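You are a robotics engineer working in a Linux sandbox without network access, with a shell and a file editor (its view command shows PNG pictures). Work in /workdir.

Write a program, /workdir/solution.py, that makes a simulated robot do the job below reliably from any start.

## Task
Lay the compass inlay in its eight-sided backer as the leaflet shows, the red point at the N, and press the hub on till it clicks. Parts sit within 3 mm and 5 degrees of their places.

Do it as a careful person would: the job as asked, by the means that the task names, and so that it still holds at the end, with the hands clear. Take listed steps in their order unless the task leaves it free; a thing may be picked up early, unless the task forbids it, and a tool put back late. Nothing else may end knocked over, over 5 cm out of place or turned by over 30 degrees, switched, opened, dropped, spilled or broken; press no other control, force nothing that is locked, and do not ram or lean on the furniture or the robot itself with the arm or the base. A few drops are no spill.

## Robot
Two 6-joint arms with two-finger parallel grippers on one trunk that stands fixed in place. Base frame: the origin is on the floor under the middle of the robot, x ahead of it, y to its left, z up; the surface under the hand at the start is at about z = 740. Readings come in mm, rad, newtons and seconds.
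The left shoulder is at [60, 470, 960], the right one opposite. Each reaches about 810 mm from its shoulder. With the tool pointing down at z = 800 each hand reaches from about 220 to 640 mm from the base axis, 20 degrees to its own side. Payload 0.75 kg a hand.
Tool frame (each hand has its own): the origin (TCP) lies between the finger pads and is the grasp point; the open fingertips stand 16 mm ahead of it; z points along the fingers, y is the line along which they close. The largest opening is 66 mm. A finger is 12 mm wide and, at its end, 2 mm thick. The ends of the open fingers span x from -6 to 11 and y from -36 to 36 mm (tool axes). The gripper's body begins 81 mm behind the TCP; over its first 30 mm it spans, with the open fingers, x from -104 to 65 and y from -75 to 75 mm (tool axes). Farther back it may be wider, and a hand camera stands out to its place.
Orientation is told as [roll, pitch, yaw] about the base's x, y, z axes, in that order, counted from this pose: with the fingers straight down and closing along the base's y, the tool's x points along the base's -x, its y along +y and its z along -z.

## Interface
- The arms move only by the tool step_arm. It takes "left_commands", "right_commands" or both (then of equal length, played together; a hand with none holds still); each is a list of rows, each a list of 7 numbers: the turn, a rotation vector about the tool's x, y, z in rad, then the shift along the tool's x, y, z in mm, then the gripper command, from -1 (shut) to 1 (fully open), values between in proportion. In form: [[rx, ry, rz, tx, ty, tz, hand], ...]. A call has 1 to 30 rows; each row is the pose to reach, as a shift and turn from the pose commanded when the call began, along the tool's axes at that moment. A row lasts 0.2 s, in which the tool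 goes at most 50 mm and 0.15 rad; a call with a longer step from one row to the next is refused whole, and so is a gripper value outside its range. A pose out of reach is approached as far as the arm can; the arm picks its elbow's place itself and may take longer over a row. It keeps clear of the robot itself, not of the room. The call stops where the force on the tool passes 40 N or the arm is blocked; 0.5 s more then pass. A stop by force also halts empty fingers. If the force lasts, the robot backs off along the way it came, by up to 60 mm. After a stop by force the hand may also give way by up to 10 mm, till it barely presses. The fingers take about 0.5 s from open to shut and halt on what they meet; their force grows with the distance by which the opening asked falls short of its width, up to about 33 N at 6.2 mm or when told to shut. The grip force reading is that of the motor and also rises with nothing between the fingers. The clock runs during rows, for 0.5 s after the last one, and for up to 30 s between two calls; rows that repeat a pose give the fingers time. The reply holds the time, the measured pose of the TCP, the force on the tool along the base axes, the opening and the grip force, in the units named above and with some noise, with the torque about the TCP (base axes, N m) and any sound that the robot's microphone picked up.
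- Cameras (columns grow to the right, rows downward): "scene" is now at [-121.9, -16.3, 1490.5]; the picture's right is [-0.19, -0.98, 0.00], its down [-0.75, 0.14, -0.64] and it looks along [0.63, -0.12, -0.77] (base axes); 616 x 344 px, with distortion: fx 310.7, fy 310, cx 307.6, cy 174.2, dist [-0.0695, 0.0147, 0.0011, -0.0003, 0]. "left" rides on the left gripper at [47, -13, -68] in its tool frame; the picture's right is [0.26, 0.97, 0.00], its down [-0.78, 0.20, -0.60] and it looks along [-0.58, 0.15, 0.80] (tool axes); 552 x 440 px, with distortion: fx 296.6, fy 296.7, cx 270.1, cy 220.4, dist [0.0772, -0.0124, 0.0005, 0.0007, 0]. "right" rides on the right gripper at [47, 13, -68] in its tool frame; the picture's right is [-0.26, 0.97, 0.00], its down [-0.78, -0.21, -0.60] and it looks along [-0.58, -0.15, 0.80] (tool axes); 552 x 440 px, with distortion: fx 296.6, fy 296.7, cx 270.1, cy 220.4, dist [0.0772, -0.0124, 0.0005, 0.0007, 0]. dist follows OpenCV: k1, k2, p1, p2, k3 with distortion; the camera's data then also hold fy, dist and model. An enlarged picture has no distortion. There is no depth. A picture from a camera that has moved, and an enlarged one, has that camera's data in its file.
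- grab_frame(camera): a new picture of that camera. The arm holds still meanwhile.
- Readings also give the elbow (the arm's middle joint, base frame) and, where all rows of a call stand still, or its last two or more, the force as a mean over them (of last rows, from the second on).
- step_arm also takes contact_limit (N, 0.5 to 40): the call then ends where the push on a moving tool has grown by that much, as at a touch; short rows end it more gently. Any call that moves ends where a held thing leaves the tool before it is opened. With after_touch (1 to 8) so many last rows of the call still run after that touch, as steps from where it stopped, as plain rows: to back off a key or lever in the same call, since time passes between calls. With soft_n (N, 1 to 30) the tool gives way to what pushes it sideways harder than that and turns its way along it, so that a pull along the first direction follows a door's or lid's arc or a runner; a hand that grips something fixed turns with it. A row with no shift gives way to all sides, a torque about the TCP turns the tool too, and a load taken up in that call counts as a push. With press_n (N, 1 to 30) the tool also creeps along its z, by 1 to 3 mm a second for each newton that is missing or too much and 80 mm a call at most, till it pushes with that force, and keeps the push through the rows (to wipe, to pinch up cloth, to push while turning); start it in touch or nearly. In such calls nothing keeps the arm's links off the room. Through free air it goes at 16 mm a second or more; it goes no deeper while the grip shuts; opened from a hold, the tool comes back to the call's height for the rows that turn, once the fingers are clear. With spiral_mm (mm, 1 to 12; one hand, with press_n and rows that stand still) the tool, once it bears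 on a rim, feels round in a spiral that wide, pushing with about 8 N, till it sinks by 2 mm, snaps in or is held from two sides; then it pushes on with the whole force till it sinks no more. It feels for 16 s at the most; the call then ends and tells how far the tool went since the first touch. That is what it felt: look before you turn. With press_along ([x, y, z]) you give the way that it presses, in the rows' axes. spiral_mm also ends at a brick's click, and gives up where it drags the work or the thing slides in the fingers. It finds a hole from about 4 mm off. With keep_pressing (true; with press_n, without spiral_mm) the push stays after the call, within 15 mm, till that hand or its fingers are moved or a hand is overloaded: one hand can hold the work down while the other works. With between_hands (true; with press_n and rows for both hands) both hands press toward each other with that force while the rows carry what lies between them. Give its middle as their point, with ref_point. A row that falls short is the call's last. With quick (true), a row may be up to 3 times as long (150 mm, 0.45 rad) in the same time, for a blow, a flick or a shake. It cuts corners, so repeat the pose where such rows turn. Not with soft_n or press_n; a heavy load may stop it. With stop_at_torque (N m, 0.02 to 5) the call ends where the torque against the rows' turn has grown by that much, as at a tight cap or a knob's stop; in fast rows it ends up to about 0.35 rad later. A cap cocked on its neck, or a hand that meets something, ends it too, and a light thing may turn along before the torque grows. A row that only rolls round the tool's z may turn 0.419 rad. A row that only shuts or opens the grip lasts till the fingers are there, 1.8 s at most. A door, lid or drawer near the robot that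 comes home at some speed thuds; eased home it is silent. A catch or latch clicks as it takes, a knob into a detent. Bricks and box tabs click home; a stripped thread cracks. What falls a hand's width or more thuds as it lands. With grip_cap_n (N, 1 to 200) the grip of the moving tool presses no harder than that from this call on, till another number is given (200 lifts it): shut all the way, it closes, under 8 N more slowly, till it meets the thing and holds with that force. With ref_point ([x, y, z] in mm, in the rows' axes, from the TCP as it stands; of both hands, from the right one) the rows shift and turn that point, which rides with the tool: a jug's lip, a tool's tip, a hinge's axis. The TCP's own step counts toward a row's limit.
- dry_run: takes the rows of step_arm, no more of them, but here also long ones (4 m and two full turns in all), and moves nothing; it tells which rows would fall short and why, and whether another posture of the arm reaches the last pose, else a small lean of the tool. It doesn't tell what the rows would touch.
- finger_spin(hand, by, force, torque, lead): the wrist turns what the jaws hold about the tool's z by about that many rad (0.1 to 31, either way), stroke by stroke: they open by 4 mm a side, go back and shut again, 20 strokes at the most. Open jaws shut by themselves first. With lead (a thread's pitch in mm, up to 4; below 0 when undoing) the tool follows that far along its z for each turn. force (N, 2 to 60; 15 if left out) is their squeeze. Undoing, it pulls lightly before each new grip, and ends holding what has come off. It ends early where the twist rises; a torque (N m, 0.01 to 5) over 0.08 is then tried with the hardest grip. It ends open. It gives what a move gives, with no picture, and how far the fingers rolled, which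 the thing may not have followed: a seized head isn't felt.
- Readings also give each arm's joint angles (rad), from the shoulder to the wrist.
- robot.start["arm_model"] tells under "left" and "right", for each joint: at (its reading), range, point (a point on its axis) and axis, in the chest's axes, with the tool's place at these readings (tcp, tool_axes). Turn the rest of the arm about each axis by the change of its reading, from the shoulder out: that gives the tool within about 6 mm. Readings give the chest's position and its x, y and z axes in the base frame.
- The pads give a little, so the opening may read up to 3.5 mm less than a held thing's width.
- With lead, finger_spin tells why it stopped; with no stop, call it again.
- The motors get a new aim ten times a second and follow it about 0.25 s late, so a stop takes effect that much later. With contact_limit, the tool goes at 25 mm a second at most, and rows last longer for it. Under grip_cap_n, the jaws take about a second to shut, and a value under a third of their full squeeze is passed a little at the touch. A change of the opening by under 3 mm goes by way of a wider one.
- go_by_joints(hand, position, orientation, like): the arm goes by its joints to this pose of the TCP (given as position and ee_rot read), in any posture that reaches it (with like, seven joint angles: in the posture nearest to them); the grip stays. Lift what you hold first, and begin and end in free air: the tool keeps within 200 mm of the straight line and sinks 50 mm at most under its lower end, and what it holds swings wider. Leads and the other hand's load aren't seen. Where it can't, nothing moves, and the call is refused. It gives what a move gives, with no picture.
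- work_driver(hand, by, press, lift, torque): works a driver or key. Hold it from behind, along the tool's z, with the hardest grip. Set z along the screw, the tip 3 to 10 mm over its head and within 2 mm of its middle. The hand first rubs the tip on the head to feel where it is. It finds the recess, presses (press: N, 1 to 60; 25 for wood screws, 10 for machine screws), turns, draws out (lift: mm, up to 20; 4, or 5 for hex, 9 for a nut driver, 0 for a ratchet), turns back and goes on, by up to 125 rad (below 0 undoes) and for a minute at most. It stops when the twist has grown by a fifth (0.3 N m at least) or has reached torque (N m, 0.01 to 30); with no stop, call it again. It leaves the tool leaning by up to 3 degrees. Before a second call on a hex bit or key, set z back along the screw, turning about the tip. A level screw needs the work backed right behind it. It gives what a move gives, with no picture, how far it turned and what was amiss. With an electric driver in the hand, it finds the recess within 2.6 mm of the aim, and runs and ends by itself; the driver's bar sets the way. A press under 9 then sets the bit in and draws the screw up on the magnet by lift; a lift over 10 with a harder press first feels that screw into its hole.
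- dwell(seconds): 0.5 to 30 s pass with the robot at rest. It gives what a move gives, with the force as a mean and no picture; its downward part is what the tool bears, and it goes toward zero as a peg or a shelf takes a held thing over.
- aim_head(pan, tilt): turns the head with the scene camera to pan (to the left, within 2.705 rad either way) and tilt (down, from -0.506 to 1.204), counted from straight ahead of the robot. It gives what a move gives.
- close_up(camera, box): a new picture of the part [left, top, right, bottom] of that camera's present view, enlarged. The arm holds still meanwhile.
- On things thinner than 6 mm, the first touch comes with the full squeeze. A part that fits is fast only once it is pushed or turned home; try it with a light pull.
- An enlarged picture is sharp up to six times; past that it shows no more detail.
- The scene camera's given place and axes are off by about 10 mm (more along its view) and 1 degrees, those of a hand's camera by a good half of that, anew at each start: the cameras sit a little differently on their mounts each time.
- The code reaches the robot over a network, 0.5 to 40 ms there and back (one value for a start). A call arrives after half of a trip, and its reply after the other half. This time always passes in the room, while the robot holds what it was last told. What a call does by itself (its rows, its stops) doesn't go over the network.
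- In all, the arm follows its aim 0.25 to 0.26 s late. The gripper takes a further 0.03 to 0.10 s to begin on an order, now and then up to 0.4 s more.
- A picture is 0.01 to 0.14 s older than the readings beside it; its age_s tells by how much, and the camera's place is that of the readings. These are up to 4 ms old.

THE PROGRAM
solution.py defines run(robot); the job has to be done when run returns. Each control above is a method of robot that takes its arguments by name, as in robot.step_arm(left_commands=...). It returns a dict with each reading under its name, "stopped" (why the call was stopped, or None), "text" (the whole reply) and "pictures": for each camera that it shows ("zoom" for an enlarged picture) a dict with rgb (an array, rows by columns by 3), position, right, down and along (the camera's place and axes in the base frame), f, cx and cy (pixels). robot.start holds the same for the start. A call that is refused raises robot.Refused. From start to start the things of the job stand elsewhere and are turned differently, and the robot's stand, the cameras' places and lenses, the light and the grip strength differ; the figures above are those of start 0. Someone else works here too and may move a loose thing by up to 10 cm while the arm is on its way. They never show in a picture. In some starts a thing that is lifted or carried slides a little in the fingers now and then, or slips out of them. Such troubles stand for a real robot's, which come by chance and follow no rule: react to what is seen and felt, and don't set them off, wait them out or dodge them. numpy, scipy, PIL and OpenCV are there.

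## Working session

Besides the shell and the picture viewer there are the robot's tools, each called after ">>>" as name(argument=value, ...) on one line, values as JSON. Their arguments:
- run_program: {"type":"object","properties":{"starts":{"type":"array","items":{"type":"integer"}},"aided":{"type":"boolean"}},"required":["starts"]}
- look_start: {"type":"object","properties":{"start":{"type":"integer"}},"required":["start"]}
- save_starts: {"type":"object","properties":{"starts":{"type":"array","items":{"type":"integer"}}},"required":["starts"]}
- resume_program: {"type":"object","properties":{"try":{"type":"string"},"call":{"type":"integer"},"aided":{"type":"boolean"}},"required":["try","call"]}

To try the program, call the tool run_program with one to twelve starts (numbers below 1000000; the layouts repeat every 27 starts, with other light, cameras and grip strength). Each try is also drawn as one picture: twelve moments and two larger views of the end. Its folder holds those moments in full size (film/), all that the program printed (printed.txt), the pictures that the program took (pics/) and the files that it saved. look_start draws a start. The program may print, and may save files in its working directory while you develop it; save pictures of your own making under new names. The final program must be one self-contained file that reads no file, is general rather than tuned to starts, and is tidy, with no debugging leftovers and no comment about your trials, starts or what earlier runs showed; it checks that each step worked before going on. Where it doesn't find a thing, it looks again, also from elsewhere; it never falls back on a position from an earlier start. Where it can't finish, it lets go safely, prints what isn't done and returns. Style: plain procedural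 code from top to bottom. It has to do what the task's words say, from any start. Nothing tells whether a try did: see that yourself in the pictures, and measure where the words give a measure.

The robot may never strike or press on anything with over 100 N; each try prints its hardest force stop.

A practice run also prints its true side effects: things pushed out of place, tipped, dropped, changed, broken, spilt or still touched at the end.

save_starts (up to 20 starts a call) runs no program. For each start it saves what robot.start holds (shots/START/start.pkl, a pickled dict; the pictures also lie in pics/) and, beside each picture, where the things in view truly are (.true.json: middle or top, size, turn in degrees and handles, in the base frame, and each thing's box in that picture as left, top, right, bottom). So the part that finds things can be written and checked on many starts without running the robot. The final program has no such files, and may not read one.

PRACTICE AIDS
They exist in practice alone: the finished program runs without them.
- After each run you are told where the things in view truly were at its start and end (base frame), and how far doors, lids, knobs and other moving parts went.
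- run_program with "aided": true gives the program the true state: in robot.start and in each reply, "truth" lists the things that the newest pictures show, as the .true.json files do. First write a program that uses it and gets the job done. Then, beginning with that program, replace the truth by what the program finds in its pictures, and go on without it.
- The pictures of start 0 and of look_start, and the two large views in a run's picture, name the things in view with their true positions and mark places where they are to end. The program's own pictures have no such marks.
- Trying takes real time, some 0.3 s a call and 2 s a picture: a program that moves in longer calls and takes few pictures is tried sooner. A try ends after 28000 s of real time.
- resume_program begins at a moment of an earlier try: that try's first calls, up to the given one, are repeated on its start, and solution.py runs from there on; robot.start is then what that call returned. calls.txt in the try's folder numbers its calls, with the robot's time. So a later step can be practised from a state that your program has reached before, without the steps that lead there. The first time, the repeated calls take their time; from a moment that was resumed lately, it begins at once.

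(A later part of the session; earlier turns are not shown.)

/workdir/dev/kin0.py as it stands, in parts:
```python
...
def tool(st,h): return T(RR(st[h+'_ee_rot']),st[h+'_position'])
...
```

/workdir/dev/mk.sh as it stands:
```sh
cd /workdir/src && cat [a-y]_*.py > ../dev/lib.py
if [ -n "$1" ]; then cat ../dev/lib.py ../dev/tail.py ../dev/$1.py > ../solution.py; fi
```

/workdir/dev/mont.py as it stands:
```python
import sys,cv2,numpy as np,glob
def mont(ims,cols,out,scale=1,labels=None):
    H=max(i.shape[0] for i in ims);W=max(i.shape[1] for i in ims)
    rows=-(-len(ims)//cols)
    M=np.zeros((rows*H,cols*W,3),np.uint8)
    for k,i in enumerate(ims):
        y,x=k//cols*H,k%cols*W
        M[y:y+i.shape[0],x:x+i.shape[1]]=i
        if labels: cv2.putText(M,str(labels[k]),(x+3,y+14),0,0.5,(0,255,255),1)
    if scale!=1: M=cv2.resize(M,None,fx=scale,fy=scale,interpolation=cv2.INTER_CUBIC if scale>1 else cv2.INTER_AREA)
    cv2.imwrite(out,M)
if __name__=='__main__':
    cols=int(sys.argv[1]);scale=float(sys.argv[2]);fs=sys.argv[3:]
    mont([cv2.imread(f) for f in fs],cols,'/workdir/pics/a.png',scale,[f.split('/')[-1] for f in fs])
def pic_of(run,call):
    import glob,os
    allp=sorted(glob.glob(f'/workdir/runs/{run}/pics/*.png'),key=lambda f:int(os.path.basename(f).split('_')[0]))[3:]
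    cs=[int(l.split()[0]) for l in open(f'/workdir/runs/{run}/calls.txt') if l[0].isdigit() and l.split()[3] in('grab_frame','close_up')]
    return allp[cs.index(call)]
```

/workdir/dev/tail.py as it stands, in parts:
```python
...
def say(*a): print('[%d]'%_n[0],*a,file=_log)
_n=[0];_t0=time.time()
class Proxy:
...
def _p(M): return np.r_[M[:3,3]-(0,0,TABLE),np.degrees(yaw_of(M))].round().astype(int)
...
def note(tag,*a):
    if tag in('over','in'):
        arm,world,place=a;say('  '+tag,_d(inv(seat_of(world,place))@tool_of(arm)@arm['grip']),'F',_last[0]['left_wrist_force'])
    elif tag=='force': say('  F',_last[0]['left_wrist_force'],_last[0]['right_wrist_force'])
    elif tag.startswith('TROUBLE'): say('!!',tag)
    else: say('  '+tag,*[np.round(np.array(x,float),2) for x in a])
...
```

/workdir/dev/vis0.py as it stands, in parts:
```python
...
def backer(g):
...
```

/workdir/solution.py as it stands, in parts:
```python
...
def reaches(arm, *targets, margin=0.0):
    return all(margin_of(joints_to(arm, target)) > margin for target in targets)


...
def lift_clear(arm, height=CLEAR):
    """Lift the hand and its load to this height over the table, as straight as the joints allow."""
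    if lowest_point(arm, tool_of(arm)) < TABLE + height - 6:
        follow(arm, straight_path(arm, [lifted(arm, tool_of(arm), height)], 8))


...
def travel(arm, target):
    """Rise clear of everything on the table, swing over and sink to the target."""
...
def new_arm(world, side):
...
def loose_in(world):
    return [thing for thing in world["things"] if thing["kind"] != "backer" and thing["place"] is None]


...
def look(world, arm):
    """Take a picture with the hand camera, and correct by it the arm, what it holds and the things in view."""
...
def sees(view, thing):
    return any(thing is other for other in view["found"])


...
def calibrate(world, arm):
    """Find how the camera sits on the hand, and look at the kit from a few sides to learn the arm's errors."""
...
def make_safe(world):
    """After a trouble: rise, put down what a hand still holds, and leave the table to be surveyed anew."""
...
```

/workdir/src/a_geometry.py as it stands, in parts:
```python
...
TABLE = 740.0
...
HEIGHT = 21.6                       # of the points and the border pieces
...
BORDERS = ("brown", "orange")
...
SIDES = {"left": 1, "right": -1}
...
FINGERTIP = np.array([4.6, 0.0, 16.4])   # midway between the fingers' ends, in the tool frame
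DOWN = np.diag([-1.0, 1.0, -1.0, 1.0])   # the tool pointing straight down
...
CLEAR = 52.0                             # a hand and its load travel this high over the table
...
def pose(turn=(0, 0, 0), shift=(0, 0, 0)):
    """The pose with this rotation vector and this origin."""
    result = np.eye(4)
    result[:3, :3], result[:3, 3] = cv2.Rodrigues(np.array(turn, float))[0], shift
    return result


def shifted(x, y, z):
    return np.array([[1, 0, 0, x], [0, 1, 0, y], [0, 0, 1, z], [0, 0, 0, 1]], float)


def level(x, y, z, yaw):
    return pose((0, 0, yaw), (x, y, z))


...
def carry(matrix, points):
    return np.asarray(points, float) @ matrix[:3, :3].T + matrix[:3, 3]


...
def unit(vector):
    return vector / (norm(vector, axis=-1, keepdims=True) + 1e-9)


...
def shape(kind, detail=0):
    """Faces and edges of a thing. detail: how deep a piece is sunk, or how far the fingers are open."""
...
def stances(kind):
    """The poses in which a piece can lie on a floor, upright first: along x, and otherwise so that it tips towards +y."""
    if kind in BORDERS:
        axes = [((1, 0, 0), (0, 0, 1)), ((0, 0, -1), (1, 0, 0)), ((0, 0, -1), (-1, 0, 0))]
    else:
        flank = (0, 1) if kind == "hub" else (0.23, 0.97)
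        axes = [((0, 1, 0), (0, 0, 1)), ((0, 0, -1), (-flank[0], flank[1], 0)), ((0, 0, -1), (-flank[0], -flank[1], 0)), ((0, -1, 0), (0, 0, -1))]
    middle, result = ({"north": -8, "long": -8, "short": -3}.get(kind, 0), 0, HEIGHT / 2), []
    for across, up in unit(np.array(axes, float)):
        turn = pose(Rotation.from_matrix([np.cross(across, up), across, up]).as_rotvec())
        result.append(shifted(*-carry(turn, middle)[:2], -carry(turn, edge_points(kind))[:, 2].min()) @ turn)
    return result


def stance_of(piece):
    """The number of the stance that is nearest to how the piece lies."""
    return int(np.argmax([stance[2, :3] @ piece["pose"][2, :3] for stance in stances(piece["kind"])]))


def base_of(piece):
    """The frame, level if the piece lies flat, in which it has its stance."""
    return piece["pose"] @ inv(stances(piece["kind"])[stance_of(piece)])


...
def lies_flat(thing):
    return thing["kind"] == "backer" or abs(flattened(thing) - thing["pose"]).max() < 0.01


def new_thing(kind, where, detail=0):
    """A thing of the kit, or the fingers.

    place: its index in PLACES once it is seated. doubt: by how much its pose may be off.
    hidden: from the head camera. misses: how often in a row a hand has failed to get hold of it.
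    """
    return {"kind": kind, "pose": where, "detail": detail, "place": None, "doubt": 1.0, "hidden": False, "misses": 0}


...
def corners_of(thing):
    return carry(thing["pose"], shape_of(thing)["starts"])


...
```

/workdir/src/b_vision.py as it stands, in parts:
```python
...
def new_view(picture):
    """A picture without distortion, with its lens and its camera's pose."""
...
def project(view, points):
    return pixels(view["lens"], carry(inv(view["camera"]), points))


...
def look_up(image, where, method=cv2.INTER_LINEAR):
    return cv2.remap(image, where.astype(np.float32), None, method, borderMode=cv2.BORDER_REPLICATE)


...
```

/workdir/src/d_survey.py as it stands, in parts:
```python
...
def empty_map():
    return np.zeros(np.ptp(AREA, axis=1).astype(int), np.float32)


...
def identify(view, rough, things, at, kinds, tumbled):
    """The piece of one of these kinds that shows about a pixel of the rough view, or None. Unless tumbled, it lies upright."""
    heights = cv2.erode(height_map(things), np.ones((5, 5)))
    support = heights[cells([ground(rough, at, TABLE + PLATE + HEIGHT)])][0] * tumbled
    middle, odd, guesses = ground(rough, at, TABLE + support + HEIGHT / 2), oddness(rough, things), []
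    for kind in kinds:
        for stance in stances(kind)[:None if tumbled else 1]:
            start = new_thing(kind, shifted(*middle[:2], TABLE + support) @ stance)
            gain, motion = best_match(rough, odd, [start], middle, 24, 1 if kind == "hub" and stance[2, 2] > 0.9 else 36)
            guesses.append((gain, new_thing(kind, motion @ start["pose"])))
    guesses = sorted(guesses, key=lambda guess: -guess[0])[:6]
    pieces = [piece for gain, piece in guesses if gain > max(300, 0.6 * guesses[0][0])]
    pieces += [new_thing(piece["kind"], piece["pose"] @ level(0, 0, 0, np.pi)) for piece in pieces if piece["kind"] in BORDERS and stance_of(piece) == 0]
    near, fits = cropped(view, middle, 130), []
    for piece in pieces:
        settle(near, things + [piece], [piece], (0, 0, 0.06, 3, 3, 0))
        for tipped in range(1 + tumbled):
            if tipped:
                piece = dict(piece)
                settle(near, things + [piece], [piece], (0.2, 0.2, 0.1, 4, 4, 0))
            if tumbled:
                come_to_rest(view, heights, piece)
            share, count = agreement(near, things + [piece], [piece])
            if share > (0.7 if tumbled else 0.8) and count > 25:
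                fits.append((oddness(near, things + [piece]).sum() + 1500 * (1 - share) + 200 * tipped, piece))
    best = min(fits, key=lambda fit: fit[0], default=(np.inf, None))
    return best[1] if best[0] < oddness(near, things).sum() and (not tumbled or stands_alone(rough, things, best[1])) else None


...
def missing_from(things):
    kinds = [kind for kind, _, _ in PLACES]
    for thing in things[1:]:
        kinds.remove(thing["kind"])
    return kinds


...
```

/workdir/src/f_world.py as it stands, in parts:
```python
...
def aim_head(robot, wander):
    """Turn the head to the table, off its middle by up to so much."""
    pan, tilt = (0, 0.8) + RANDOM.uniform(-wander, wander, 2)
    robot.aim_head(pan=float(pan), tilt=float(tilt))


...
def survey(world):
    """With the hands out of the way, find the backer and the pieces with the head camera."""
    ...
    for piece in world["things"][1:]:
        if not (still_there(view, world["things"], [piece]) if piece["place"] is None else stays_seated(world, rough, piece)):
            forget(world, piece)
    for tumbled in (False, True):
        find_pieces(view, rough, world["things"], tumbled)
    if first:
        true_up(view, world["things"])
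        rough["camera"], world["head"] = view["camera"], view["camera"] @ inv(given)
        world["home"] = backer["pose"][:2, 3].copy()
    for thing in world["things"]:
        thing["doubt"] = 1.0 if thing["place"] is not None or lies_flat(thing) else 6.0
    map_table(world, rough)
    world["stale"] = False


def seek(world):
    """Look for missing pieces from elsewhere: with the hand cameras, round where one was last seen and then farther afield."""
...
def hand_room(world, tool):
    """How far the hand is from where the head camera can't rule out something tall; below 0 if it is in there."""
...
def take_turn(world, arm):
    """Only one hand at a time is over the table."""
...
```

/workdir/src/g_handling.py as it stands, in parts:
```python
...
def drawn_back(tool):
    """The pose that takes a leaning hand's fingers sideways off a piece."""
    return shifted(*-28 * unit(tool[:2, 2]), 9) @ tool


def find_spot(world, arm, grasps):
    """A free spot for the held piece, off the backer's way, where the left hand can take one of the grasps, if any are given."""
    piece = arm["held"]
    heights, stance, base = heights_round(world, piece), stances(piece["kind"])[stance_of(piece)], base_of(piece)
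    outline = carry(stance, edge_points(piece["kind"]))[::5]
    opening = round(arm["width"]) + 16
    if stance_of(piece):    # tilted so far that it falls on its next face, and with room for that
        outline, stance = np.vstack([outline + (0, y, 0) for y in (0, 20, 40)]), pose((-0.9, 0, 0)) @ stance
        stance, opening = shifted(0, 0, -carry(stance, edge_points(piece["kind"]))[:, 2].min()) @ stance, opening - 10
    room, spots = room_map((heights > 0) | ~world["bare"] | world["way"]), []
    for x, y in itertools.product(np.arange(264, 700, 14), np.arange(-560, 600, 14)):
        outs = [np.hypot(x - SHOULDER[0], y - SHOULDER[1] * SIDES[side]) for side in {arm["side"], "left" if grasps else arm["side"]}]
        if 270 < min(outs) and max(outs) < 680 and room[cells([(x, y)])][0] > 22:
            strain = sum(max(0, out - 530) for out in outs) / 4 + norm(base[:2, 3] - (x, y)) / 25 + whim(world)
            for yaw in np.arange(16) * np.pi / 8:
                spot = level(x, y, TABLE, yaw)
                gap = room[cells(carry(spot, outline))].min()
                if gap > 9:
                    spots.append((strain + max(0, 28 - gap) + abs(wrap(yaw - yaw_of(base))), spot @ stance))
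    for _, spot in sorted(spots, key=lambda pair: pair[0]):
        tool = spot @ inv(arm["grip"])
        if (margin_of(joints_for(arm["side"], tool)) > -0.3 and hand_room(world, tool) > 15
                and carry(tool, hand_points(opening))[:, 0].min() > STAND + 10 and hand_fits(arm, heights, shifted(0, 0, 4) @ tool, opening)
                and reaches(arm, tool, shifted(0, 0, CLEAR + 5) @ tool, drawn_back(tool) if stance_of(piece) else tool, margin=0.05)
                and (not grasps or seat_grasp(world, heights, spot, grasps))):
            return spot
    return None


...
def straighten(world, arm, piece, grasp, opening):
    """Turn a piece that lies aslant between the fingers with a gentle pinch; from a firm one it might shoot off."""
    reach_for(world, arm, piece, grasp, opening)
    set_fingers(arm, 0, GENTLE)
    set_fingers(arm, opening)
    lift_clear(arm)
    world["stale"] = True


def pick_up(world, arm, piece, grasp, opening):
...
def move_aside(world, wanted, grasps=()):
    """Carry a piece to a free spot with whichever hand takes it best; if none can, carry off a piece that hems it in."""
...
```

View /workdir/pics/a.png

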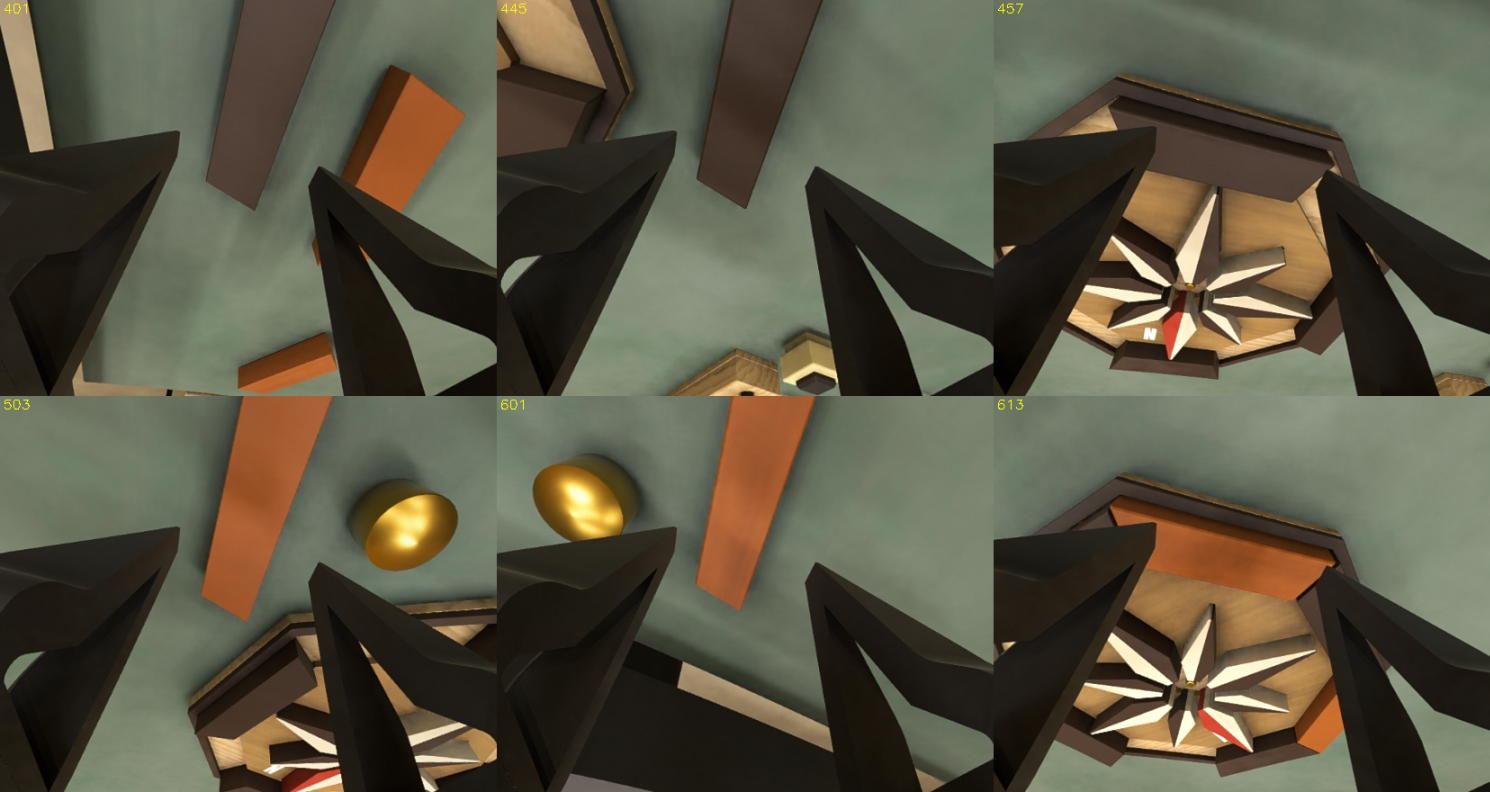

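```bash
cd /workdir && python3 - <<'P'
import sys;sys.path.insert(0,'dev')
from mont import *
ims=[];cs=[401,445,503,601]
for c in cs: ims.append(cv2.resize(cv2.imread(pic_of('043_start66',c))[130:250,210:330],None,fx=3,fy=3,interpolation=cv2.INTER_CUBIC))
for c in (381,457,514,613): ims.append(cv2.resize(cv2.imread(pic_of('043_start66',c))[120:240,280:400],None,fx=3,fy=3,interpolation=cv2.INTER_CUBIC));cs.append(c)
mont(ims,4,'pics/a.png',1,cs)
P
cat dev/main_tumble.py; cat src/b_vision.py | sed -n 1,114p
```

```text
_plan=None;_cnt=[0];_ns=next_step
def drop(world,kind,angle,height,over=None):
    ps=sorted((p for p in loose_in(world) if p['kind']==kind and lies_flat(p) and stance_of(p)==0),key=lambda p:min(norm(p['pose'][:2,3]-(400,s*330)) for s in(1,-1)))
    piece=ps[0];arm=world['arms']['left' if piece['pose'][1,3]>-50 else 'right']
    way=any_grasp(world,arm,piece);pick_up(world,arm,piece,*way[1:]);look(world,arm)
    spot=piece['pose'].copy();spot=arm['taken from'] if over is None else over
    ax=(spot@inv(arm['grip']))[:3,0]
    c=[]
    for yaw in np.arange(8)*np.pi/4:
      for sg in(1,-1):
        t=lifted(arm,shifted(0,0,-30)@spot@level(0,0,0,yaw)@inv(arm['grip'])@shifted(*FINGERTIP)@pose((sg*angle,0,0))@shifted(*-FINGERTIP),height)
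        c.append((min(margin_of(joints_to(arm,t)),0.2)-0.02*abs(wrap(yaw))+0.01*min(hand_room(world,t),20),t))
    t=max(c,key=lambda x:x[0])[1];say('DROP',kind,_p(t))
    travel(arm,t);set_fingers(arm,66);arm['held']=None;piece['pose']=t@arm['grip'];forget(world,piece);lift_clear(arm,80);world['stale']=True
def next_step(world):
    global _plan
    ready=not world['stale'] and all(len(a['sightings'])>=3 for a in world['arms'].values()) and not missing_from(world['things']) and not [p for p in loose_in(world) if stance_of(p) or not lies_flat(p) or p['hidden']]
    _cnt[0]=0 if ready else _cnt[0]+1
    if _cnt[0]>12: say('GIVE UP');return False
    if ready:
        if _plan is None:
            _plan=[[('hub',1.2,70),('orange',1.3,30),('long',1.3,60),('hub',1.1,80)],[('hub',1.0,70),('brown',1.35,35),('orange',1.0,50),('hub',1.2,60)]][int(world['things'][0]['pose'][1,3]>0)]
        if not _plan: return False
        drop(world,*_plan.pop(0));return True
    return _ns(world)
# ---------------------------------------------------------------- seeing
def new_view(picture):
    """A picture without distortion, with its lens and its camera's pose."""
    image, blind = picture["rgb"].astype(np.float32), np.zeros(picture["rgb"].shape[:2], np.uint8)
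    lens = np.array([[picture["f"], 0, picture["cx"]], [0, picture.get("fy", picture["f"]), picture["cy"]], [0, 0, 1]])
    if np.any(picture.get("dist", 0)):
        maps = cv2.initUndistortRectifyMap(lens, np.array(picture["dist"], float), None, lens, image.shape[1::-1], cv2.CV_32FC1)
        image = cv2.remap(image, *maps, cv2.INTER_CUBIC, borderMode=cv2.BORDER_REPLICATE)
        blind = cv2.dilate(cv2.remap(blind, *maps, cv2.INTER_NEAREST, borderValue=1), np.ones((5, 5)))
    axes = np.c_[picture["right"], picture["down"], picture["along"]]
    return {"image": cv2.GaussianBlur(image, (0, 0), 0.6), "lens": lens, "blind": blind > 0,
            "camera": pose(Rotation.from_matrix(axes).as_rotvec(), picture["position"])}


def pixels(lens, points):
    """Where points, given in the camera's frame, show in its picture."""
    return points[..., :2] / np.maximum(points[..., 2:], 1e-3) * lens.diagonal()[:2] + lens[:2, 2]


def project(view, points):
    return pixels(view["lens"], carry(inv(view["camera"]), points))


def in_view(view, thing):
    seen = carry(inv(view["camera"]), corners_of(thing))
    at = pixels(view["lens"], seen[seen[:, 2] > 3])
    return len(at) > 0 and (at.max(0) > 0).all() and (at.min(0) < view["blind"].shape[::-1]).all()


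def look_up(image, where, method=cv2.INTER_LINEAR):
    return cv2.remap(image, where.astype(np.float32), None, method, borderMode=cv2.BORDER_REPLICATE)


def fill(image, loops, value):
    cv2.fillPoly(image, [np.round(np.clip(loop, -1e5, 1e5) * 16).astype(np.int32) for loop in loops], value, shift=4)


def far_to_near(things, eye):
    """The order in which things cover each other."""
    middles = np.array([corners_of(thing).mean(0) for thing in things]).reshape(-1, 3)
    depths = norm(middles - eye, axis=1) - 2 * middles[:, 2]
    if things and things[0]["kind"] == "backer":
        outward = (middles - middles[0])[:, :2]
        depths[0] = 1e4
        depths[(norm(outward, axis=1) > RIM) & ((outward * (eye - middles)[:, :2]).sum(1) < 0)] += 1e5
    return np.argsort(-depths)


def colours_of(thing, eye):
    """Each face's colour. Of a "plain" thing only the outline counts. Seen from near above, the hub's side mirrors the table."""
    form, mirrors = shape_of(thing), thing["kind"] == "hub"
    upward, sides = np.clip(np.round(2 * form["normals"] @ thing["pose"][2, :3]) / 2, 0, 1)[:, None], form["colours"][:, 1]
    if thing.get("plain", mirrors and thing["pose"][2, 2] < 0.97):
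        upward = 0.8
    elif mirrors and norm(eye - thing["pose"][:3, 3]) < 250:
        sides = GREEN
    return np.float32(upward * form["colours"][:, 0] + (1 - upward) * sides)


def paint(view, things):
    """What the view should show: a face's number for each pixel, the faces' colours, each thing's first number."""
    labels, back = np.zeros(view["blind"].shape, np.int32), inv(view["camera"])
    firsts = np.cumsum([1] + [len(shape_of(thing)["faces"]) for thing in things])
    for index in far_to_near(things, view["camera"][:3, 3]):
        form, seen = shape_of(things[index]), back @ things[index]["pose"]
        if in_view(view, things[index]):
            for face in np.flatnonzero(((inv(seen)[:3, 3] - form["anchors"]) * form["normals"]).sum(1) > 0):
                loops = [np.maximum(carry(seen, loop), (-1e5, -1e5, 3)) for loop in form["faces"][face][0]]
                fill(labels, [pixels(view["lens"], loop) for loop in loops], int(firsts[index] + face))
    return labels, np.vstack([GREEN] + [colours_of(thing, view["camera"][:3, 3]) for thing in things]), firsts


def edge_samples(view, things, chosen, gap=4.0):
    """Points on the visible edges of the chosen things, above their "lowest", with each edge's normal and step in colour."""
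    labels, colours, firsts = paint(view, things)
    size, parts = np.array(labels.shape[::-1]), []
    for index, thing in enumerate(things):
        if not any(thing is other for other in chosen):
            continue
        form, seen = shape_of(thing), inv(view["camera"]) @ thing["pose"]
        starts, ends = carry(seen, form["starts"]), carry(seen, form["ends"])
        ahead = np.minimum(starts[:, 2], ends[:, 2]) > 3
        spans = pixels(view["lens"], ends) - pixels(view["lens"], starts)
        counts = (np.minimum(norm(spans, axis=1), 900) / gap + np.arange(len(spans)) * 0.618 % 1).astype(int) * ahead
        edge = np.repeat(np.arange(len(spans)), counts)
        share = (np.arange(len(edge)) - (np.cumsum(counts) - counts)[edge] + 0.5) / counts[edge]
        local = form["starts"][edge] + share[:, None] * (form["ends"] - form["starts"])[edge]
        parts.append((np.full(len(edge), index), firsts[index] + form["owners"][edge], local,
                      carry(thing["pose"], local), unit(spans[edge, ::-1] * (-1, 1))))
    owner, face, local, point, normal = map(np.concatenate, zip(*parts))
    at = project(view, point)
    probes = np.clip(np.round(at + np.reshape([-3, -1.6, 0, 1.6, 3], (5, 1, 1)) * normal), 0, size - 1).astype(int)
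    found = labels[probes[..., 1], probes[..., 0]]
    deep, inside, _, outside, beyond = colours[found]
    keep = (((at > 6) & (at < size - 7)).all(1) & (found[1] == face) & (deep == inside).all(1) & (outside == beyond).all(1)
            & (norm(outside - inside, axis=1) > 25) & ~view["blind"][probes[2, :, 1], probes[2, :, 0]])
    keep &= local[:, 2] > np.array([thing.get("lowest", -1) for thing in things])[owner]
    samples = {"owner": owner, "local": local, "point": point, "at": at, "normal": normal, "step": outside - inside}
    return {name: values[keep] for name, values in samples.items()}, colours[labels]


def find_edges(view, samples, reach):
    """How far from each sample, along its normal, the picture has such a step in colour, and whether it has one."""
    steps = np.arange(-reach - 1, reach + 1.01, 0.5)
    profile = look_up(view["image"], samples["at"][:, None] + steps[:, None] * samples["normal"][:, None], cv2.INTER_CUBIC)
    slope, steps = np.einsum("nsc,nc->ns", profile[:, 2:] - profile[:, :-2], unit(samples["step"])), steps[1:-1]
    best, rows = np.argmax((slope * np.exp(-0.5 * (steps / reach) ** 2))[:, 1:-1], 1) + 1, np.arange(len(slope))
    for _ in range(2):
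        climb = (slope[rows, best + 1] > slope[rows, best]) * 1 - (slope[rows, best - 1] > slope[rows, best])
        best = np.clip(best + climb, 1, len(steps) - 2)
    before, peak, after = slope[rows, best - 1], slope[rows, best], slope[rows, best + 1]
    real = (peak >= before) & (peak >= after) & (peak > np.maximum(3, 0.06 * norm(samples["step"], axis=1)))
    return steps[best] + real * 0.25 * (before - after) / np.minimum(before - 2 * peak + after, -1e-6), real
```

View /workdir/pics/a.png

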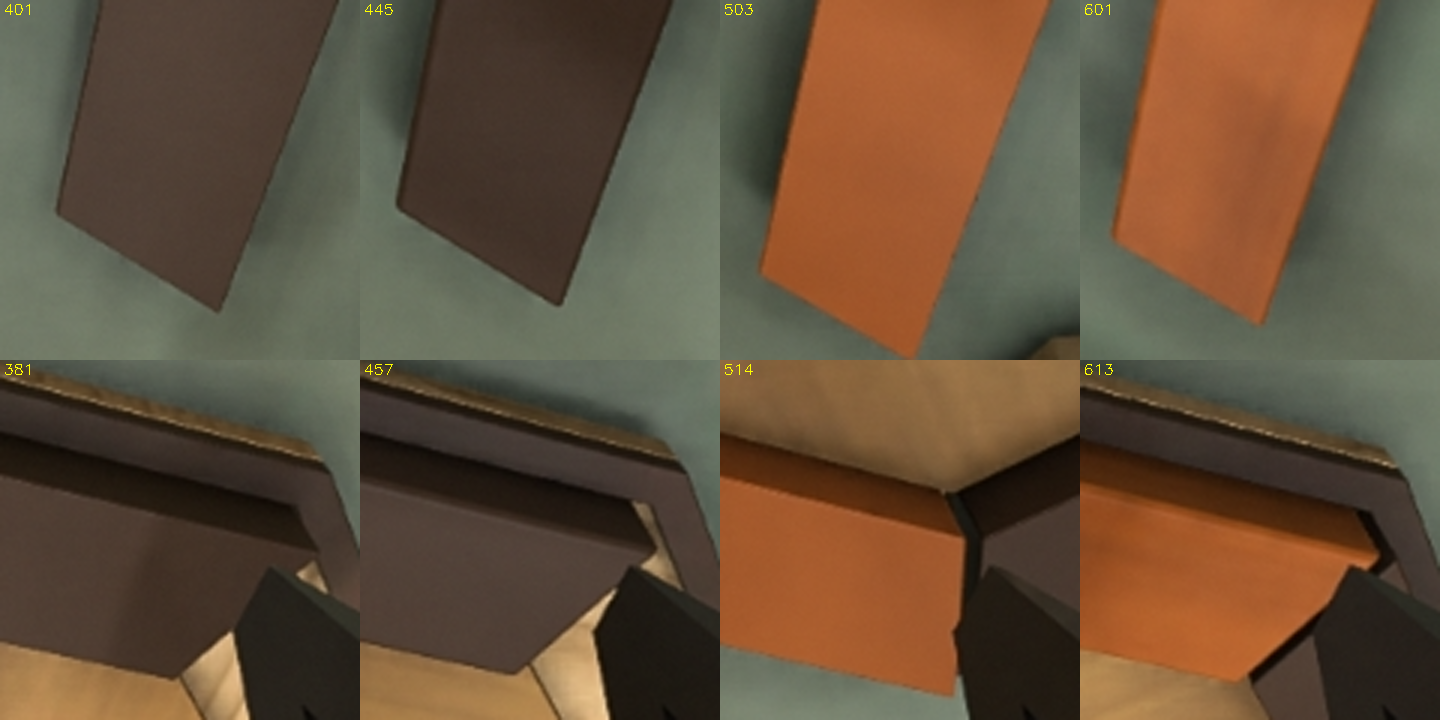

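```bash
cd /workdir && cp -r src /tmp/src_043 && python3 - <<'P'
import sys;sys.path.insert(0,'dev');from sub import *
sub('a_geometry.py',
('''((0, 0, -1), (1, 0, 0)), ((0, 0, -1), (-1, 0, 0))]''','''((0, 0, -1), (1, 0, 0)), ((0, 0, -1), (-1, 0, 0)), ((1, 0, 0), (0, 0, -1))]'''),
('''    hidden: from the head camera. misses: how often in a row a hand has failed to get hold of it.
''','''    hidden: from the head camera. misses: how often in a row a hand has failed to get hold of it.
    unsure: a border piece that may have rolled over, which shows from close by alone.
'''),
('''"hidden": False, "misses": 0}''','''"hidden": False, "misses": 0, "unsure": kind in BORDERS}'''))
sub('b_vision.py',
('''    axes = np.c_[picture["right"], picture["down"], picture["along"]]
    return {"image": cv2.GaussianBlur(image, (0, 0), 0.6), "lens": lens, "blind": blind > 0,
            "camera": pose(Rotation.from_matrix(axes).as_rotvec(), picture["position"])}
''','''    camera = pose(Rotation.from_matrix(np.c_[picture["right"], picture["down"], picture["along"]]).as_rotvec(), picture["position"])
    return {"image": cv2.GaussianBlur(image, (0, 0), 0.6), "lens": lens, "blind": blind > 0, "camera": camera, "given": camera}
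'''))
sub('d_survey.py',
('''stances(kind)[:None if tumbled else 1]''','''stances(kind)[:4 - (kind in BORDERS) if tumbled else 1]'''))
sub('f_world.py',
('''        world["home"] = backer["pose"][:2, 3].copy()
    for thing in world["things"]:
''','''        world["home"] = backer["pose"][:2, 3].copy()
    for thing in world["things"]:
        thing["unsure"] &= not first
'''))
sub('g_handling.py',
('''    return shifted(*-28 * unit(tool[:2, 2]), 9) @ tool''','''    return shifted(*-28 * unit(tool[:2, 2]), 5) @ tool'''),
('''        outline, stance = np.vstack([outline + (0, y, 0) for y in (0, 20, 40)]), pose((-0.9, 0, 0)) @ stance
''','''        tilt = 1.0 if piece["kind"] in BORDERS and stance_of(piece) == 3 else 0.9
        outline, stance = np.vstack([outline + (0, y, 0) for y in (0, 20, 40)]), pose((-tilt, 0, 0)) @ stance
'''),
('''        world["stale"] = True
    lift_clear(arm, CLEAR + 10)
''','''        world["stale"], piece["unsure"] = True, piece["kind"] in BORDERS
    lift_clear(arm, CLEAR + 10)
'''))
s=open('src/g_handling.py').read()
s=s.rstrip('\n')+'''


def edge_profiles(view, piece):
    """The colours across the two long edges of a border piece's upper face, from 4 mm inside to 4 mm outside."""
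    base = base_of(piece)
    _, half, top = carry(inv(base), corners_of(piece)).max(0)
    along, across = np.meshgrid(np.arange(-40, 41, 0.5), np.arange(-4, 4.01, 0.1), indexing="ij")
    profiles = []
    for sign in (-1, 1):
        at = project(view, carry(base, np.stack([along, sign * (half + across), np.full(along.shape, top)], -1)))
        profiles.append(look_up(view["image"], at)[((at > 2) & (at < np.array(view["blind"].shape[::-1]) - 3)).all((1, 2))])
    return profiles


def check_top(world, piece):
    """Look from close above a border piece for the bevelled edges of its underside. False if no hand gets there."""
    top = corners_of(piece)[:, 2].max() - base_of(piece)[2, 3]
    for pitch, turn, arm in itertools.product((0, 0.2, -0.2, 0.4, -0.4), (0, np.pi), world["arms"].values()):
        over = level(0, 0, top + 36, turn) @ pose((0, pitch, 0)) @ DOWN @ shifted(0, -arm["mount"][1, 3], -FINGERTIP[2])
        if lies_flat(piece) and reaches(arm, base_of(piece) @ over, margin=0.05) and hand_room(world, base_of(piece) @ over) > 8:
            break
    else:
        return False
    take_turn(world, arm)
    arm["opening"] = 66.0
    for _ in range(3):
        travel(arm, base_of(piece) @ over)
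        view = look(world, arm)
        if not sees(view, piece):
            raise RuntimeError(f"the {piece['kind']} piece isn't where it was")
        if abs((inv(base_of(piece)) @ view["camera"])[1, 3]) < 5:
            break
    middle = np.clip(project(view, carry(base_of(piece), (0, 0, top))), 90, np.array(view["blind"].shape[::-1]) - 90)
    box = [int(value) for value in (*middle - (85, 68), *middle + (85, 68))]
    zoom = new_view(world["robot"].close_up(camera=arm["side"], box=box)["pictures"]["zoom"])
    zoom["camera"] = view["camera"] @ inv(view["given"]) @ zoom["given"]
    note("top", zoom, view, piece)
    piece["unsure"] = False
    return True


'''
open('src/g_handling.py','w').write(s)
s=open('dev/tail.py').read()
s=s.replace("    elif tag=='force'","    elif tag=='top':\n        os.makedirs('top',exist_ok=True);zoom,view,piece=a[:3];pickle.dump(([dict(v,image=np.float16(v['image'])) for v in(zoom,view)],piece),open('top/%04d.pkl'%_n[0],'wb'));say('  top',piece['kind'],stance_of(piece),_p(base_of(piece)),(inv(base_of(piece))@view['camera'])[:3,3],*[np.round(x,2) for x in a[3:]])\n    elif tag=='force'")
open('dev/tail.py','w').write(s)
P
cat > dev/main_flip.py <<'P'
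def run(robot):
    robot=Proxy(robot)
    world = {"robot": robot, "things": [new_thing("backer", shifted(0, 0, TABLE))], "way": empty_map() > 0, "last seen": {},
             "head": None, "room": None, "stale": True, "troubles": 0, "lost": 0, "pushes": 0}
    world["arms"] = {side: new_arm(world, side) for side in SIDES}
    aim_head(robot,0);survey(world)
    for a in world['arms'].values(): calibrate(world,a)
    safe=True
    for kind in BORDERS:
      last=np.array([400,-350])
      for trial in range(4):
        try:
            if not safe: make_safe(world);safe=True
            if world['stale']: survey(world)
            if missing_from(world['things']): seek(world)
            P=[p for p in loose_in(world) if p['kind']==kind]
            p=min(P,key=lambda p:norm(p['pose'][:2,3]-last)-1000*p['unsure']-1000*(stance_of(p)>0))
            say('TRIAL',kind,trial,stance_of(p),check_top(world,p))
            if trial==3: break
            if stance_of(p)==0: p['pose']=p['pose']@shifted(0,0,HEIGHT)@pose((np.pi,0,0))
            move_aside(world,p);last=p['pose'][:2,3];say('  expected',stance_of(p),_p(base_of(p)))
        except (RuntimeError,ValueError,robot.Refused) as e:
            note('TROUBLE '+repr(e));safe=False
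      if world['stale']: survey(world)
      for p in loose_in(world): p['unsure']=False
    say('END')
P
sh dev/mk.sh main_flip; python3 -c "import ast;ast.parse(open('solution.py').read())"; tail -5 src/g_handling.py
```

```text
    note("top", zoom, view, piece)
    piece["unsure"] = False
    return True
```

>>> run_program(starts=[66,64,69])

```text
start 66: the program ran to its end; ended at 428 s after 207 calls; force stops 0; side effects: none; picture: runs/044_start66/film.png
truly, at the start (base frame, mm): north point middle [609.0, 265.0, 751.0], turned -88.0 degrees; long point middle [731.0, 345.0, 751.0], turned -74.0 degrees; long point middle [637.0, 391.0, 751.0], turned 163.0 degrees; long point middle [744.0, 528.0, 751.0], turned -136.0 degrees; short point middle [453.0, 292.0, 751.0], turned 74.0 degrees; short point middle [547.0, 330.0, 751.0], turned -93.0 degrees; short point middle [414.0, 363.0, 751.0], turned -121.0 degrees; short point middle [629.0, 491.0, 751.0], turned 175.0 degrees; brown border piece middle [518.0, -178.0, 751.0], turned 2.0 degrees; orange border piece middle [390.0, -307.0, 751.0], turned 59.0 degrees; brown border piece middle [564.0, -297.0, 751.0], turned -1.0 degrees; orange border piece middle [755.0, -399.0, 751.0], turned 173.0 degrees; brown border piece middle [538.0, -230.0, 751.0], turned 1.0 degrees; orange border piece middle [693.0, -195.0, 751.0], turned -140.0 degrees; brown border piece middle [719.0, -332.0, 751.0], turned -174.0 degrees; orange border piece middle [351.0, -72.0, 751.0], turned 98.0 degrees
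truly, at the end (base frame, mm): north point middle [609.0, 265.0, 751.0], turned -88.0 degrees; long point middle [731.0, 345.0, 751.0], turned -74.0 degrees; long point middle [637.0, 391.0, 751.0], turned 163.0 degrees; long point middle [744.0, 528.0, 751.0], turned -136.0 degrees; short point middle [453.0, 292.0, 751.0], turned 74.0 degrees; short point middle [547.0, 330.0, 751.0], turned -93.0 degrees; short point middle [414.0, 363.0, 751.0], turned -121.0 degrees; short point middle [629.0, 491.0, 751.0], turned 175.0 degrees; brown border piece middle [518.0, -178.0, 751.0], turned 2.0 degrees; orange border piece middle [343.0, -276.0, 756.0], turned 24.0 degrees; brown border piece middle [520.0, -344.0, 756.0], turned -112.0 degrees; orange border piece middle [755.0, -399.0, 751.0], turned 173.0 degrees; brown border piece middle [538.0, -230.0, 751.0], turned 1.0 degrees; orange border piece middle [693.0, -195.0, 751.0], turned -140.0 degrees; brown border piece middle [719.0, -332.0, 751.0], turned -174.0 degrees; orange border piece middle [351.0, -72.0, 751.0], turned 98.0 degrees

start 64: the program ran to its end; ended at 430 s after 206 calls; force stops 0; side effects: none; picture: runs/044_start64/film.png
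truly, at the start (base frame, mm): north point middle [624.0, 266.0, 751.0], turned -87.0 degrees; long point middle [629.0, 330.0, 751.0], turned -93.0 degrees; long point middle [624.0, 396.0, 751.0], turned -87.0 degrees; long point middle [625.0, 546.0, 751.0], turned 111.0 degrees; short point middle [469.0, 249.0, 751.0], turned 119.0 degrees; short point middle [498.0, 325.0, 751.0], turned -88.0 degrees; short point middle [493.0, 385.0, 751.0], turned -92.0 degrees; short point middle [518.0, 483.0, 751.0], turned -163.0 degrees; brown border piece middle [503.0, -239.0, 751.0], turned 127.0 degrees; orange border piece middle [632.0, -229.0, 751.0], turned -1.0 degrees; brown border piece middle [675.0, -434.0, 751.0], turned -160.0 degrees; orange border piece middle [632.0, -361.0, 751.0], turned -1.0 degrees; brown border piece middle [367.0, -257.0, 751.0], turned 164.0 degrees; orange border piece middle [492.0, -341.0, 751.0], turned -3.0 degrees; brown border piece middle [632.0, -295.0, 751.0], turned 1.0 degrees; orange border piece middle [417.0, -402.0, 751.0], turned 11.0 degrees
truly, at the end (base frame, mm): north point middle [624.0, 266.0, 751.0], turned -87.0 degrees; long point middle [629.0, 330.0, 751.0], turned -93.0 degrees; long point middle [624.0, 396.0, 751.0], turned -87.0 degrees; long point middle [625.0, 546.0, 751.0], turned 111.0 degrees; short point middle [469.0, 249.0, 751.0], turned 119.0 degrees; short point middle [498.0, 325.0, 751.0], turned -88.0 degrees; short point middle [493.0, 385.0, 751.0], turned -92.0 degrees; short point middle [518.0, 483.0, 751.0], turned -163.0 degrees; brown border piece middle [503.0, -239.0, 751.0], turned 127.0 degrees; orange border piece middle [632.0, -229.0, 751.0], turned -1.0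 degrees; brown border piece middle [675.0, -434.0, 751.0], turned -160.0 degrees; orange border piece middle [632.0, -361.0, 751.0], turned -1.0 degrees; brown border piece middle [332.0, -251.0, 756.0], turned -179.0 degrees; orange border piece middle [492.0, -341.0, 751.0], turned -3.0 degrees; brown border piece middle [632.0, -295.0, 751.0], turned 1.0 degrees; orange border piece middle [418.0, -410.0, 751.0], turned 21.0 degrees

start 69: the program ran to its end; ended at 410 s after 209 calls; force stops 0; side effects: none; picture: runs/044_start69/film.png
truly, at the start (base frame, mm): north point middle [633.0, 211.0, 751.0], turned -114.0 degrees; long point middle [650.0, 286.0, 751.0], turned -97.0 degrees; long point middle [662.0, 347.0, 751.0], turned -85.0 degrees; long point middle [609.0, 509.0, 751.0], turned -97.0 degrees; short point middle [426.0, 222.0, 751.0], turned 103.0 degrees; short point middle [422.0, 278.0, 751.0], turned -85.0 degrees; short point middle [437.0, 351.0, 751.0], turned -69.0 degrees; short point middle [482.0, 442.0, 751.0], turned 65.0 degrees; brown border piece middle [301.0, -23.0, 751.0], turned -109.0 degrees; orange border piece middle [562.0, -277.0, 751.0], turned 10.0 degrees; brown border piece middle [399.0, -424.0, 751.0], turned 133.0 degrees; orange border piece middle [625.0, -415.0, 751.0], turned -13.0 degrees; brown border piece middle [441.0, -288.0, 751.0], turned -66.0 degrees; orange border piece middle [572.0, -201.0, 751.0], turned 7.0 degrees; brown border piece middle [648.0, -339.0, 751.0], turned 3.0 degrees; orange border piece middle [299.0, -169.0, 751.0], turned -105.0 degrees
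truly, at the end (base frame, mm): north point middle [633.0, 211.0, 751.0], turned -114.0 degrees; long point middle [650.0, 286.0, 751.0], turned -97.0 degrees; long point middle [662.0, 347.0, 751.0], turned -85.0 degrees; long point middle [609.0, 509.0, 751.0], turned -97.0 degrees; short point middle [426.0, 222.0, 751.0], turned 103.0 degrees; short point middle [422.0, 278.0, 751.0], turned -85.0 degrees; short point middle [437.0, 351.0, 751.0], turned -69.0 degrees; short point middle [482.0, 442.0, 751.0], turned 65.0 degrees; brown border piece middle [301.0, -23.0, 751.0], turned -109.0 degrees; orange border piece middle [389.0, -397.0, 756.0], turned 67.0 degrees; brown border piece middle [327.0, -357.0, 751.0], turned 66.0 degrees; orange border piece middle [625.0, -415.0, 751.0], turned -13.0 degrees; brown border piece middle [441.0, -288.0, 751.0], turned -66.0 degrees; orange border piece middle [572.0, -201.0, 751.0], turned 7.0 degrees; brown border piece middle [648.0, -339.0, 751.0], turned 3.0 degrees; orange border piece middle [299.0, -169.0, 751.0], turned -105.0 degrees
```

```bash
cd /workdir && for s in 66 64 69; do echo $s; grep -E "top|expected|TROUBLE|put|seek" runs/044_start$s/log.txt | cut -c1-110 | sed 's/  */ /g' | awk '{printf "%s |", $0; if ($0 ~ /expected|TROUBLE/) print ""}'; echo; done
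cat > dev/t_top.py <<'P'
from t_seated import *
from mont import mont
def load(f):
    (z,v),p=pickle.load(open(f,'rb'));z['image']=np.float32(z['image']);v['image']=np.float32(v['image']);return z,v,p
if __name__=='__main__':
    F=sorted(glob.glob(f'runs/{sys.argv[1]}/top/*.pkl'));ims=[];L=[]
    for f in F:
        z,v,p=load(f);im=np.uint8(np.clip(z['image'],0,255))[...,::-1];ims.append(cv2.resize(im,(260,208),interpolation=cv2.INTER_AREA));L.append(f[10:17]+' '+f[-8:-4]+' s%d'%stance_of(p))
    print(z['image'].shape,z['lens'])
    mont(ims,8,'pics/a.png',1,L)
P
python3 dev/t_top.py '044*'
```

```text
66
[41] top brown 0 [ 569 -305 0 -1] [-46. -0.3 143.6] |[47] put [ 553.8 -350. ] 0.0 0.0 |[53] expected 2 [ 557 -349 0 90] |
[69] top brown 2 [ 546 -346 0 91] [-47.8 -1.5 152.1] |[75] put [ 552.8 -350. ] 0.0 0.0 |[81] expected 0 [ 556 -350 0 -89] |
[97] top brown 0 [ 540 -342 0 -92] [-47.2 -0.4 143.2] |[103] put [ 527.2 -357. ] -22.5 0.0 |[108] expected 2 [ 531 -362 0 67] |
[123] top brown 2 [ 524 -350 0 68] [-47.5 -0.7 150.9] |[126] top orange 0 [ 362 -302 0 72] [-47.8 -1.3 141.4] |[132] put [ 355. -277.2] -67.5 0.0 |[137] expected 2 [ 354 -279 0 22] |
[152] top orange 2 [ 354 -274 0 23] [-48.3 0.5 152.6] |[158] put [ 354.7 -262.3] -67.5 0.0 |[163] expected 0 [ 353 -263 0 -158] |
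[178] top orange 0 [ 353 -261 0 -158] [-47.4 0. 142.2] |[184] put [ 355. -282.8] 112.5 0.0 |[191] expected 2 [ 354 -281 0 -157] |
[207] top orange 2 [ 349 -281 0 -156] [ 47.9 -0.6 151.2] |
64
[41] top brown 0 [ 355 -267 0 163] [-52.3 -0.9 143.4] |[47] put [ 334. -270.2] 90.0 0.0 |[54] expected 2 [ 333 -269 0 -180] |
[70] top brown 2 [ 332 -275 0 -180] [-51.7 1.5 152. ] |[76] put [ 320. -285.2] 90.0 0.0 |[83] expected 0 [ 319 -284 0 0] |
[99] top brown 0 [ 319 -277 0 0] [-50. -2.3 145.1] |[105] put [ 320. -261.8] -90.0 0.0 |[110] expected 2 [ 319 -263 0 0] |
[125] top brown 2 [ 321 -261 0 0] [-50.6 -0.5 154.4] |[128] top orange 0 [ 405 -421 0 19] [-34. -1.2 151.1] |[134] put [ 405.3 -420.8] -21.8 1.0 |[138] !! TROUBLE RuntimeError('there is no free spot for the orange piece') |
[154] top orange 3 [ 405 -421 0 19] [-34.3 -0.7 152.1] |[160] put [ 405.1 -420.8] -63.43 1.0 |[164] !! TROUBLE RuntimeError('there is no free spot for the orange piece') |
[180] top orange 3 [ 405 -420 0 20] [-33.1 0.9 151.9] |[186] put [ 404.8 -420.7] -41.63 1.0 |[190] !! TROUBLE RuntimeError('there is no free spot for the orange piece') |
[206] top orange 3 [ 404 -422 0 20] [-33.5 0.3 152.9] |
69
[42] top brown 0 [ 420 -415 0 134] [-42.8 0.7 133.1] |[48] put [ 391.1 -393.1] -45.0 0.0 |[54] expected 2 [ 391 -394 0 45] |
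[69] top brown 2 [ 387 -398 0 45] [-42.9 0.9 146.4] |[75] put [ 362.4 -378.4] -45.0 0.0 |[80] expected 0 [ 362 -379 0 -136] |
[96] top brown 0 [ 363 -375 0 -137] [-41.8 -0.9 137.8] |[102] put [ 364.8 -357. ] 157.5 0.0 |[107] expected 2 [ 363 -357 0 -112] |
[122] top brown 0 [ 347 -349 0 -113] [-41.1 -1.5 135.2] |[126] top orange 0 [ 579 -264 0 11] [-42.7 2.3 138.6] |[132] put [ 447.1 -376.9] 45.0 0.0 |[139] expected 2 [ 448 -376 0 135] |
[155] top orange 2 [ 446 -379 0 135] [-42.6 0.2 146.1] |[161] put [ 502. -400.8] -90.0 0.0 |[167] expected 0 [ 502 -401 0 180] |
[182] top orange 0 [ 501 -408 0 -180] [ 43.6 0.5 138.9] |[188] put [ 406.8 -385. ] 157.5 0.0 |[193] expected 2 [ 406 -386 0 -112] |
[209] top orange 2 [ 410 -387 0 -112] [-42.7 2.6 144.9] |
(443, 552, 3) [[971.9   0.  176.7]
 [  0.  971.9 508.7]
 [  0.    0.    1. ]]
```

View /workdir/pics/a.png

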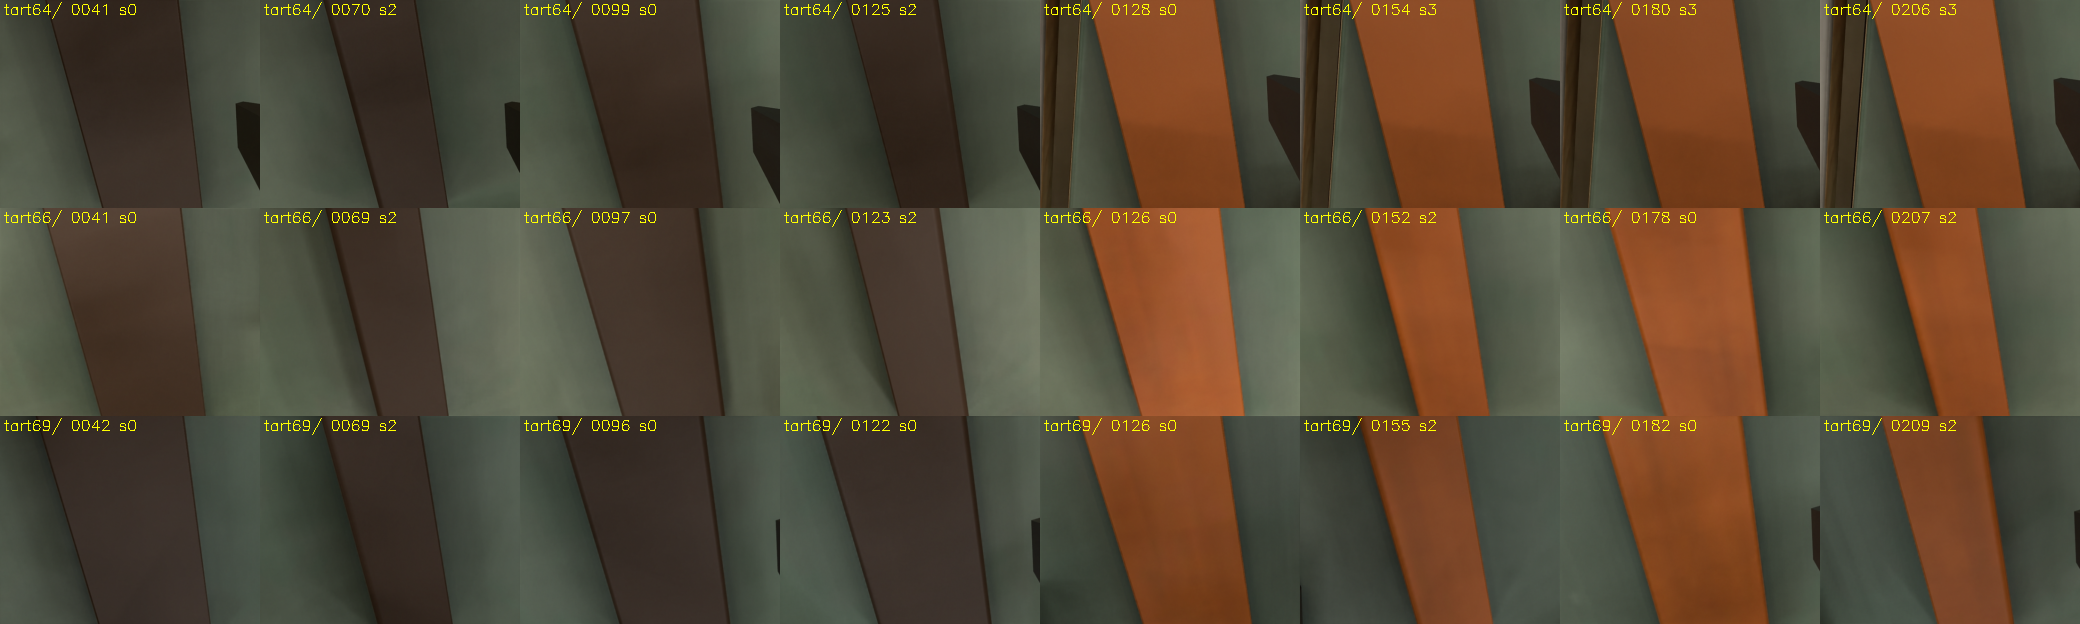

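```bash
cd /workdir && cat > dev/t_top2.py <<'P'
from t_top import *
F=sorted(glob.glob(f'runs/{sys.argv[1]}/top/*.pkl'));ims=[];L=[]
for f in F:
    z,v,p=load(f);im=np.full((170,250,3),255,np.uint8);strip=[]
    for k,P in enumerate(edge_profiles(z,p)):
        m=P.mean(0);C=m[:12].mean(0);G=m[-12:].mean(0)
        ab=np.linalg.lstsq(np.c_[C,G],m.T,rcond=None)[0];s=ab.sum(0)
        x=np.arange(81)*3;col=[(0,0,255),(255,0,0)][k]
        cv2.polylines(im,[np.int32(np.c_[x,60-(s-1)*150])],False,col,1,cv2.LINE_AA);cv2.polylines(im,[np.int32(np.c_[x,165-ab[1]*40])],False,col,1,cv2.LINE_AA)
        strip.append(cv2.resize(np.uint8(np.clip(P[...,::-1]*110/C.max()*1.5,0,255)),(125,60)))
    cv2.line(im,(0,60),(250,60),(0,0,0))
    ims.append(np.vstack([np.hstack(strip),im]));L.append(f[14:16]+' '+f[-8:-4]+' s%d'%stance_of(p))
mont(ims,8,'pics/a.png',1,L)
P
python3 dev/t_top2.py '044*'
```

```text
(no output)
```

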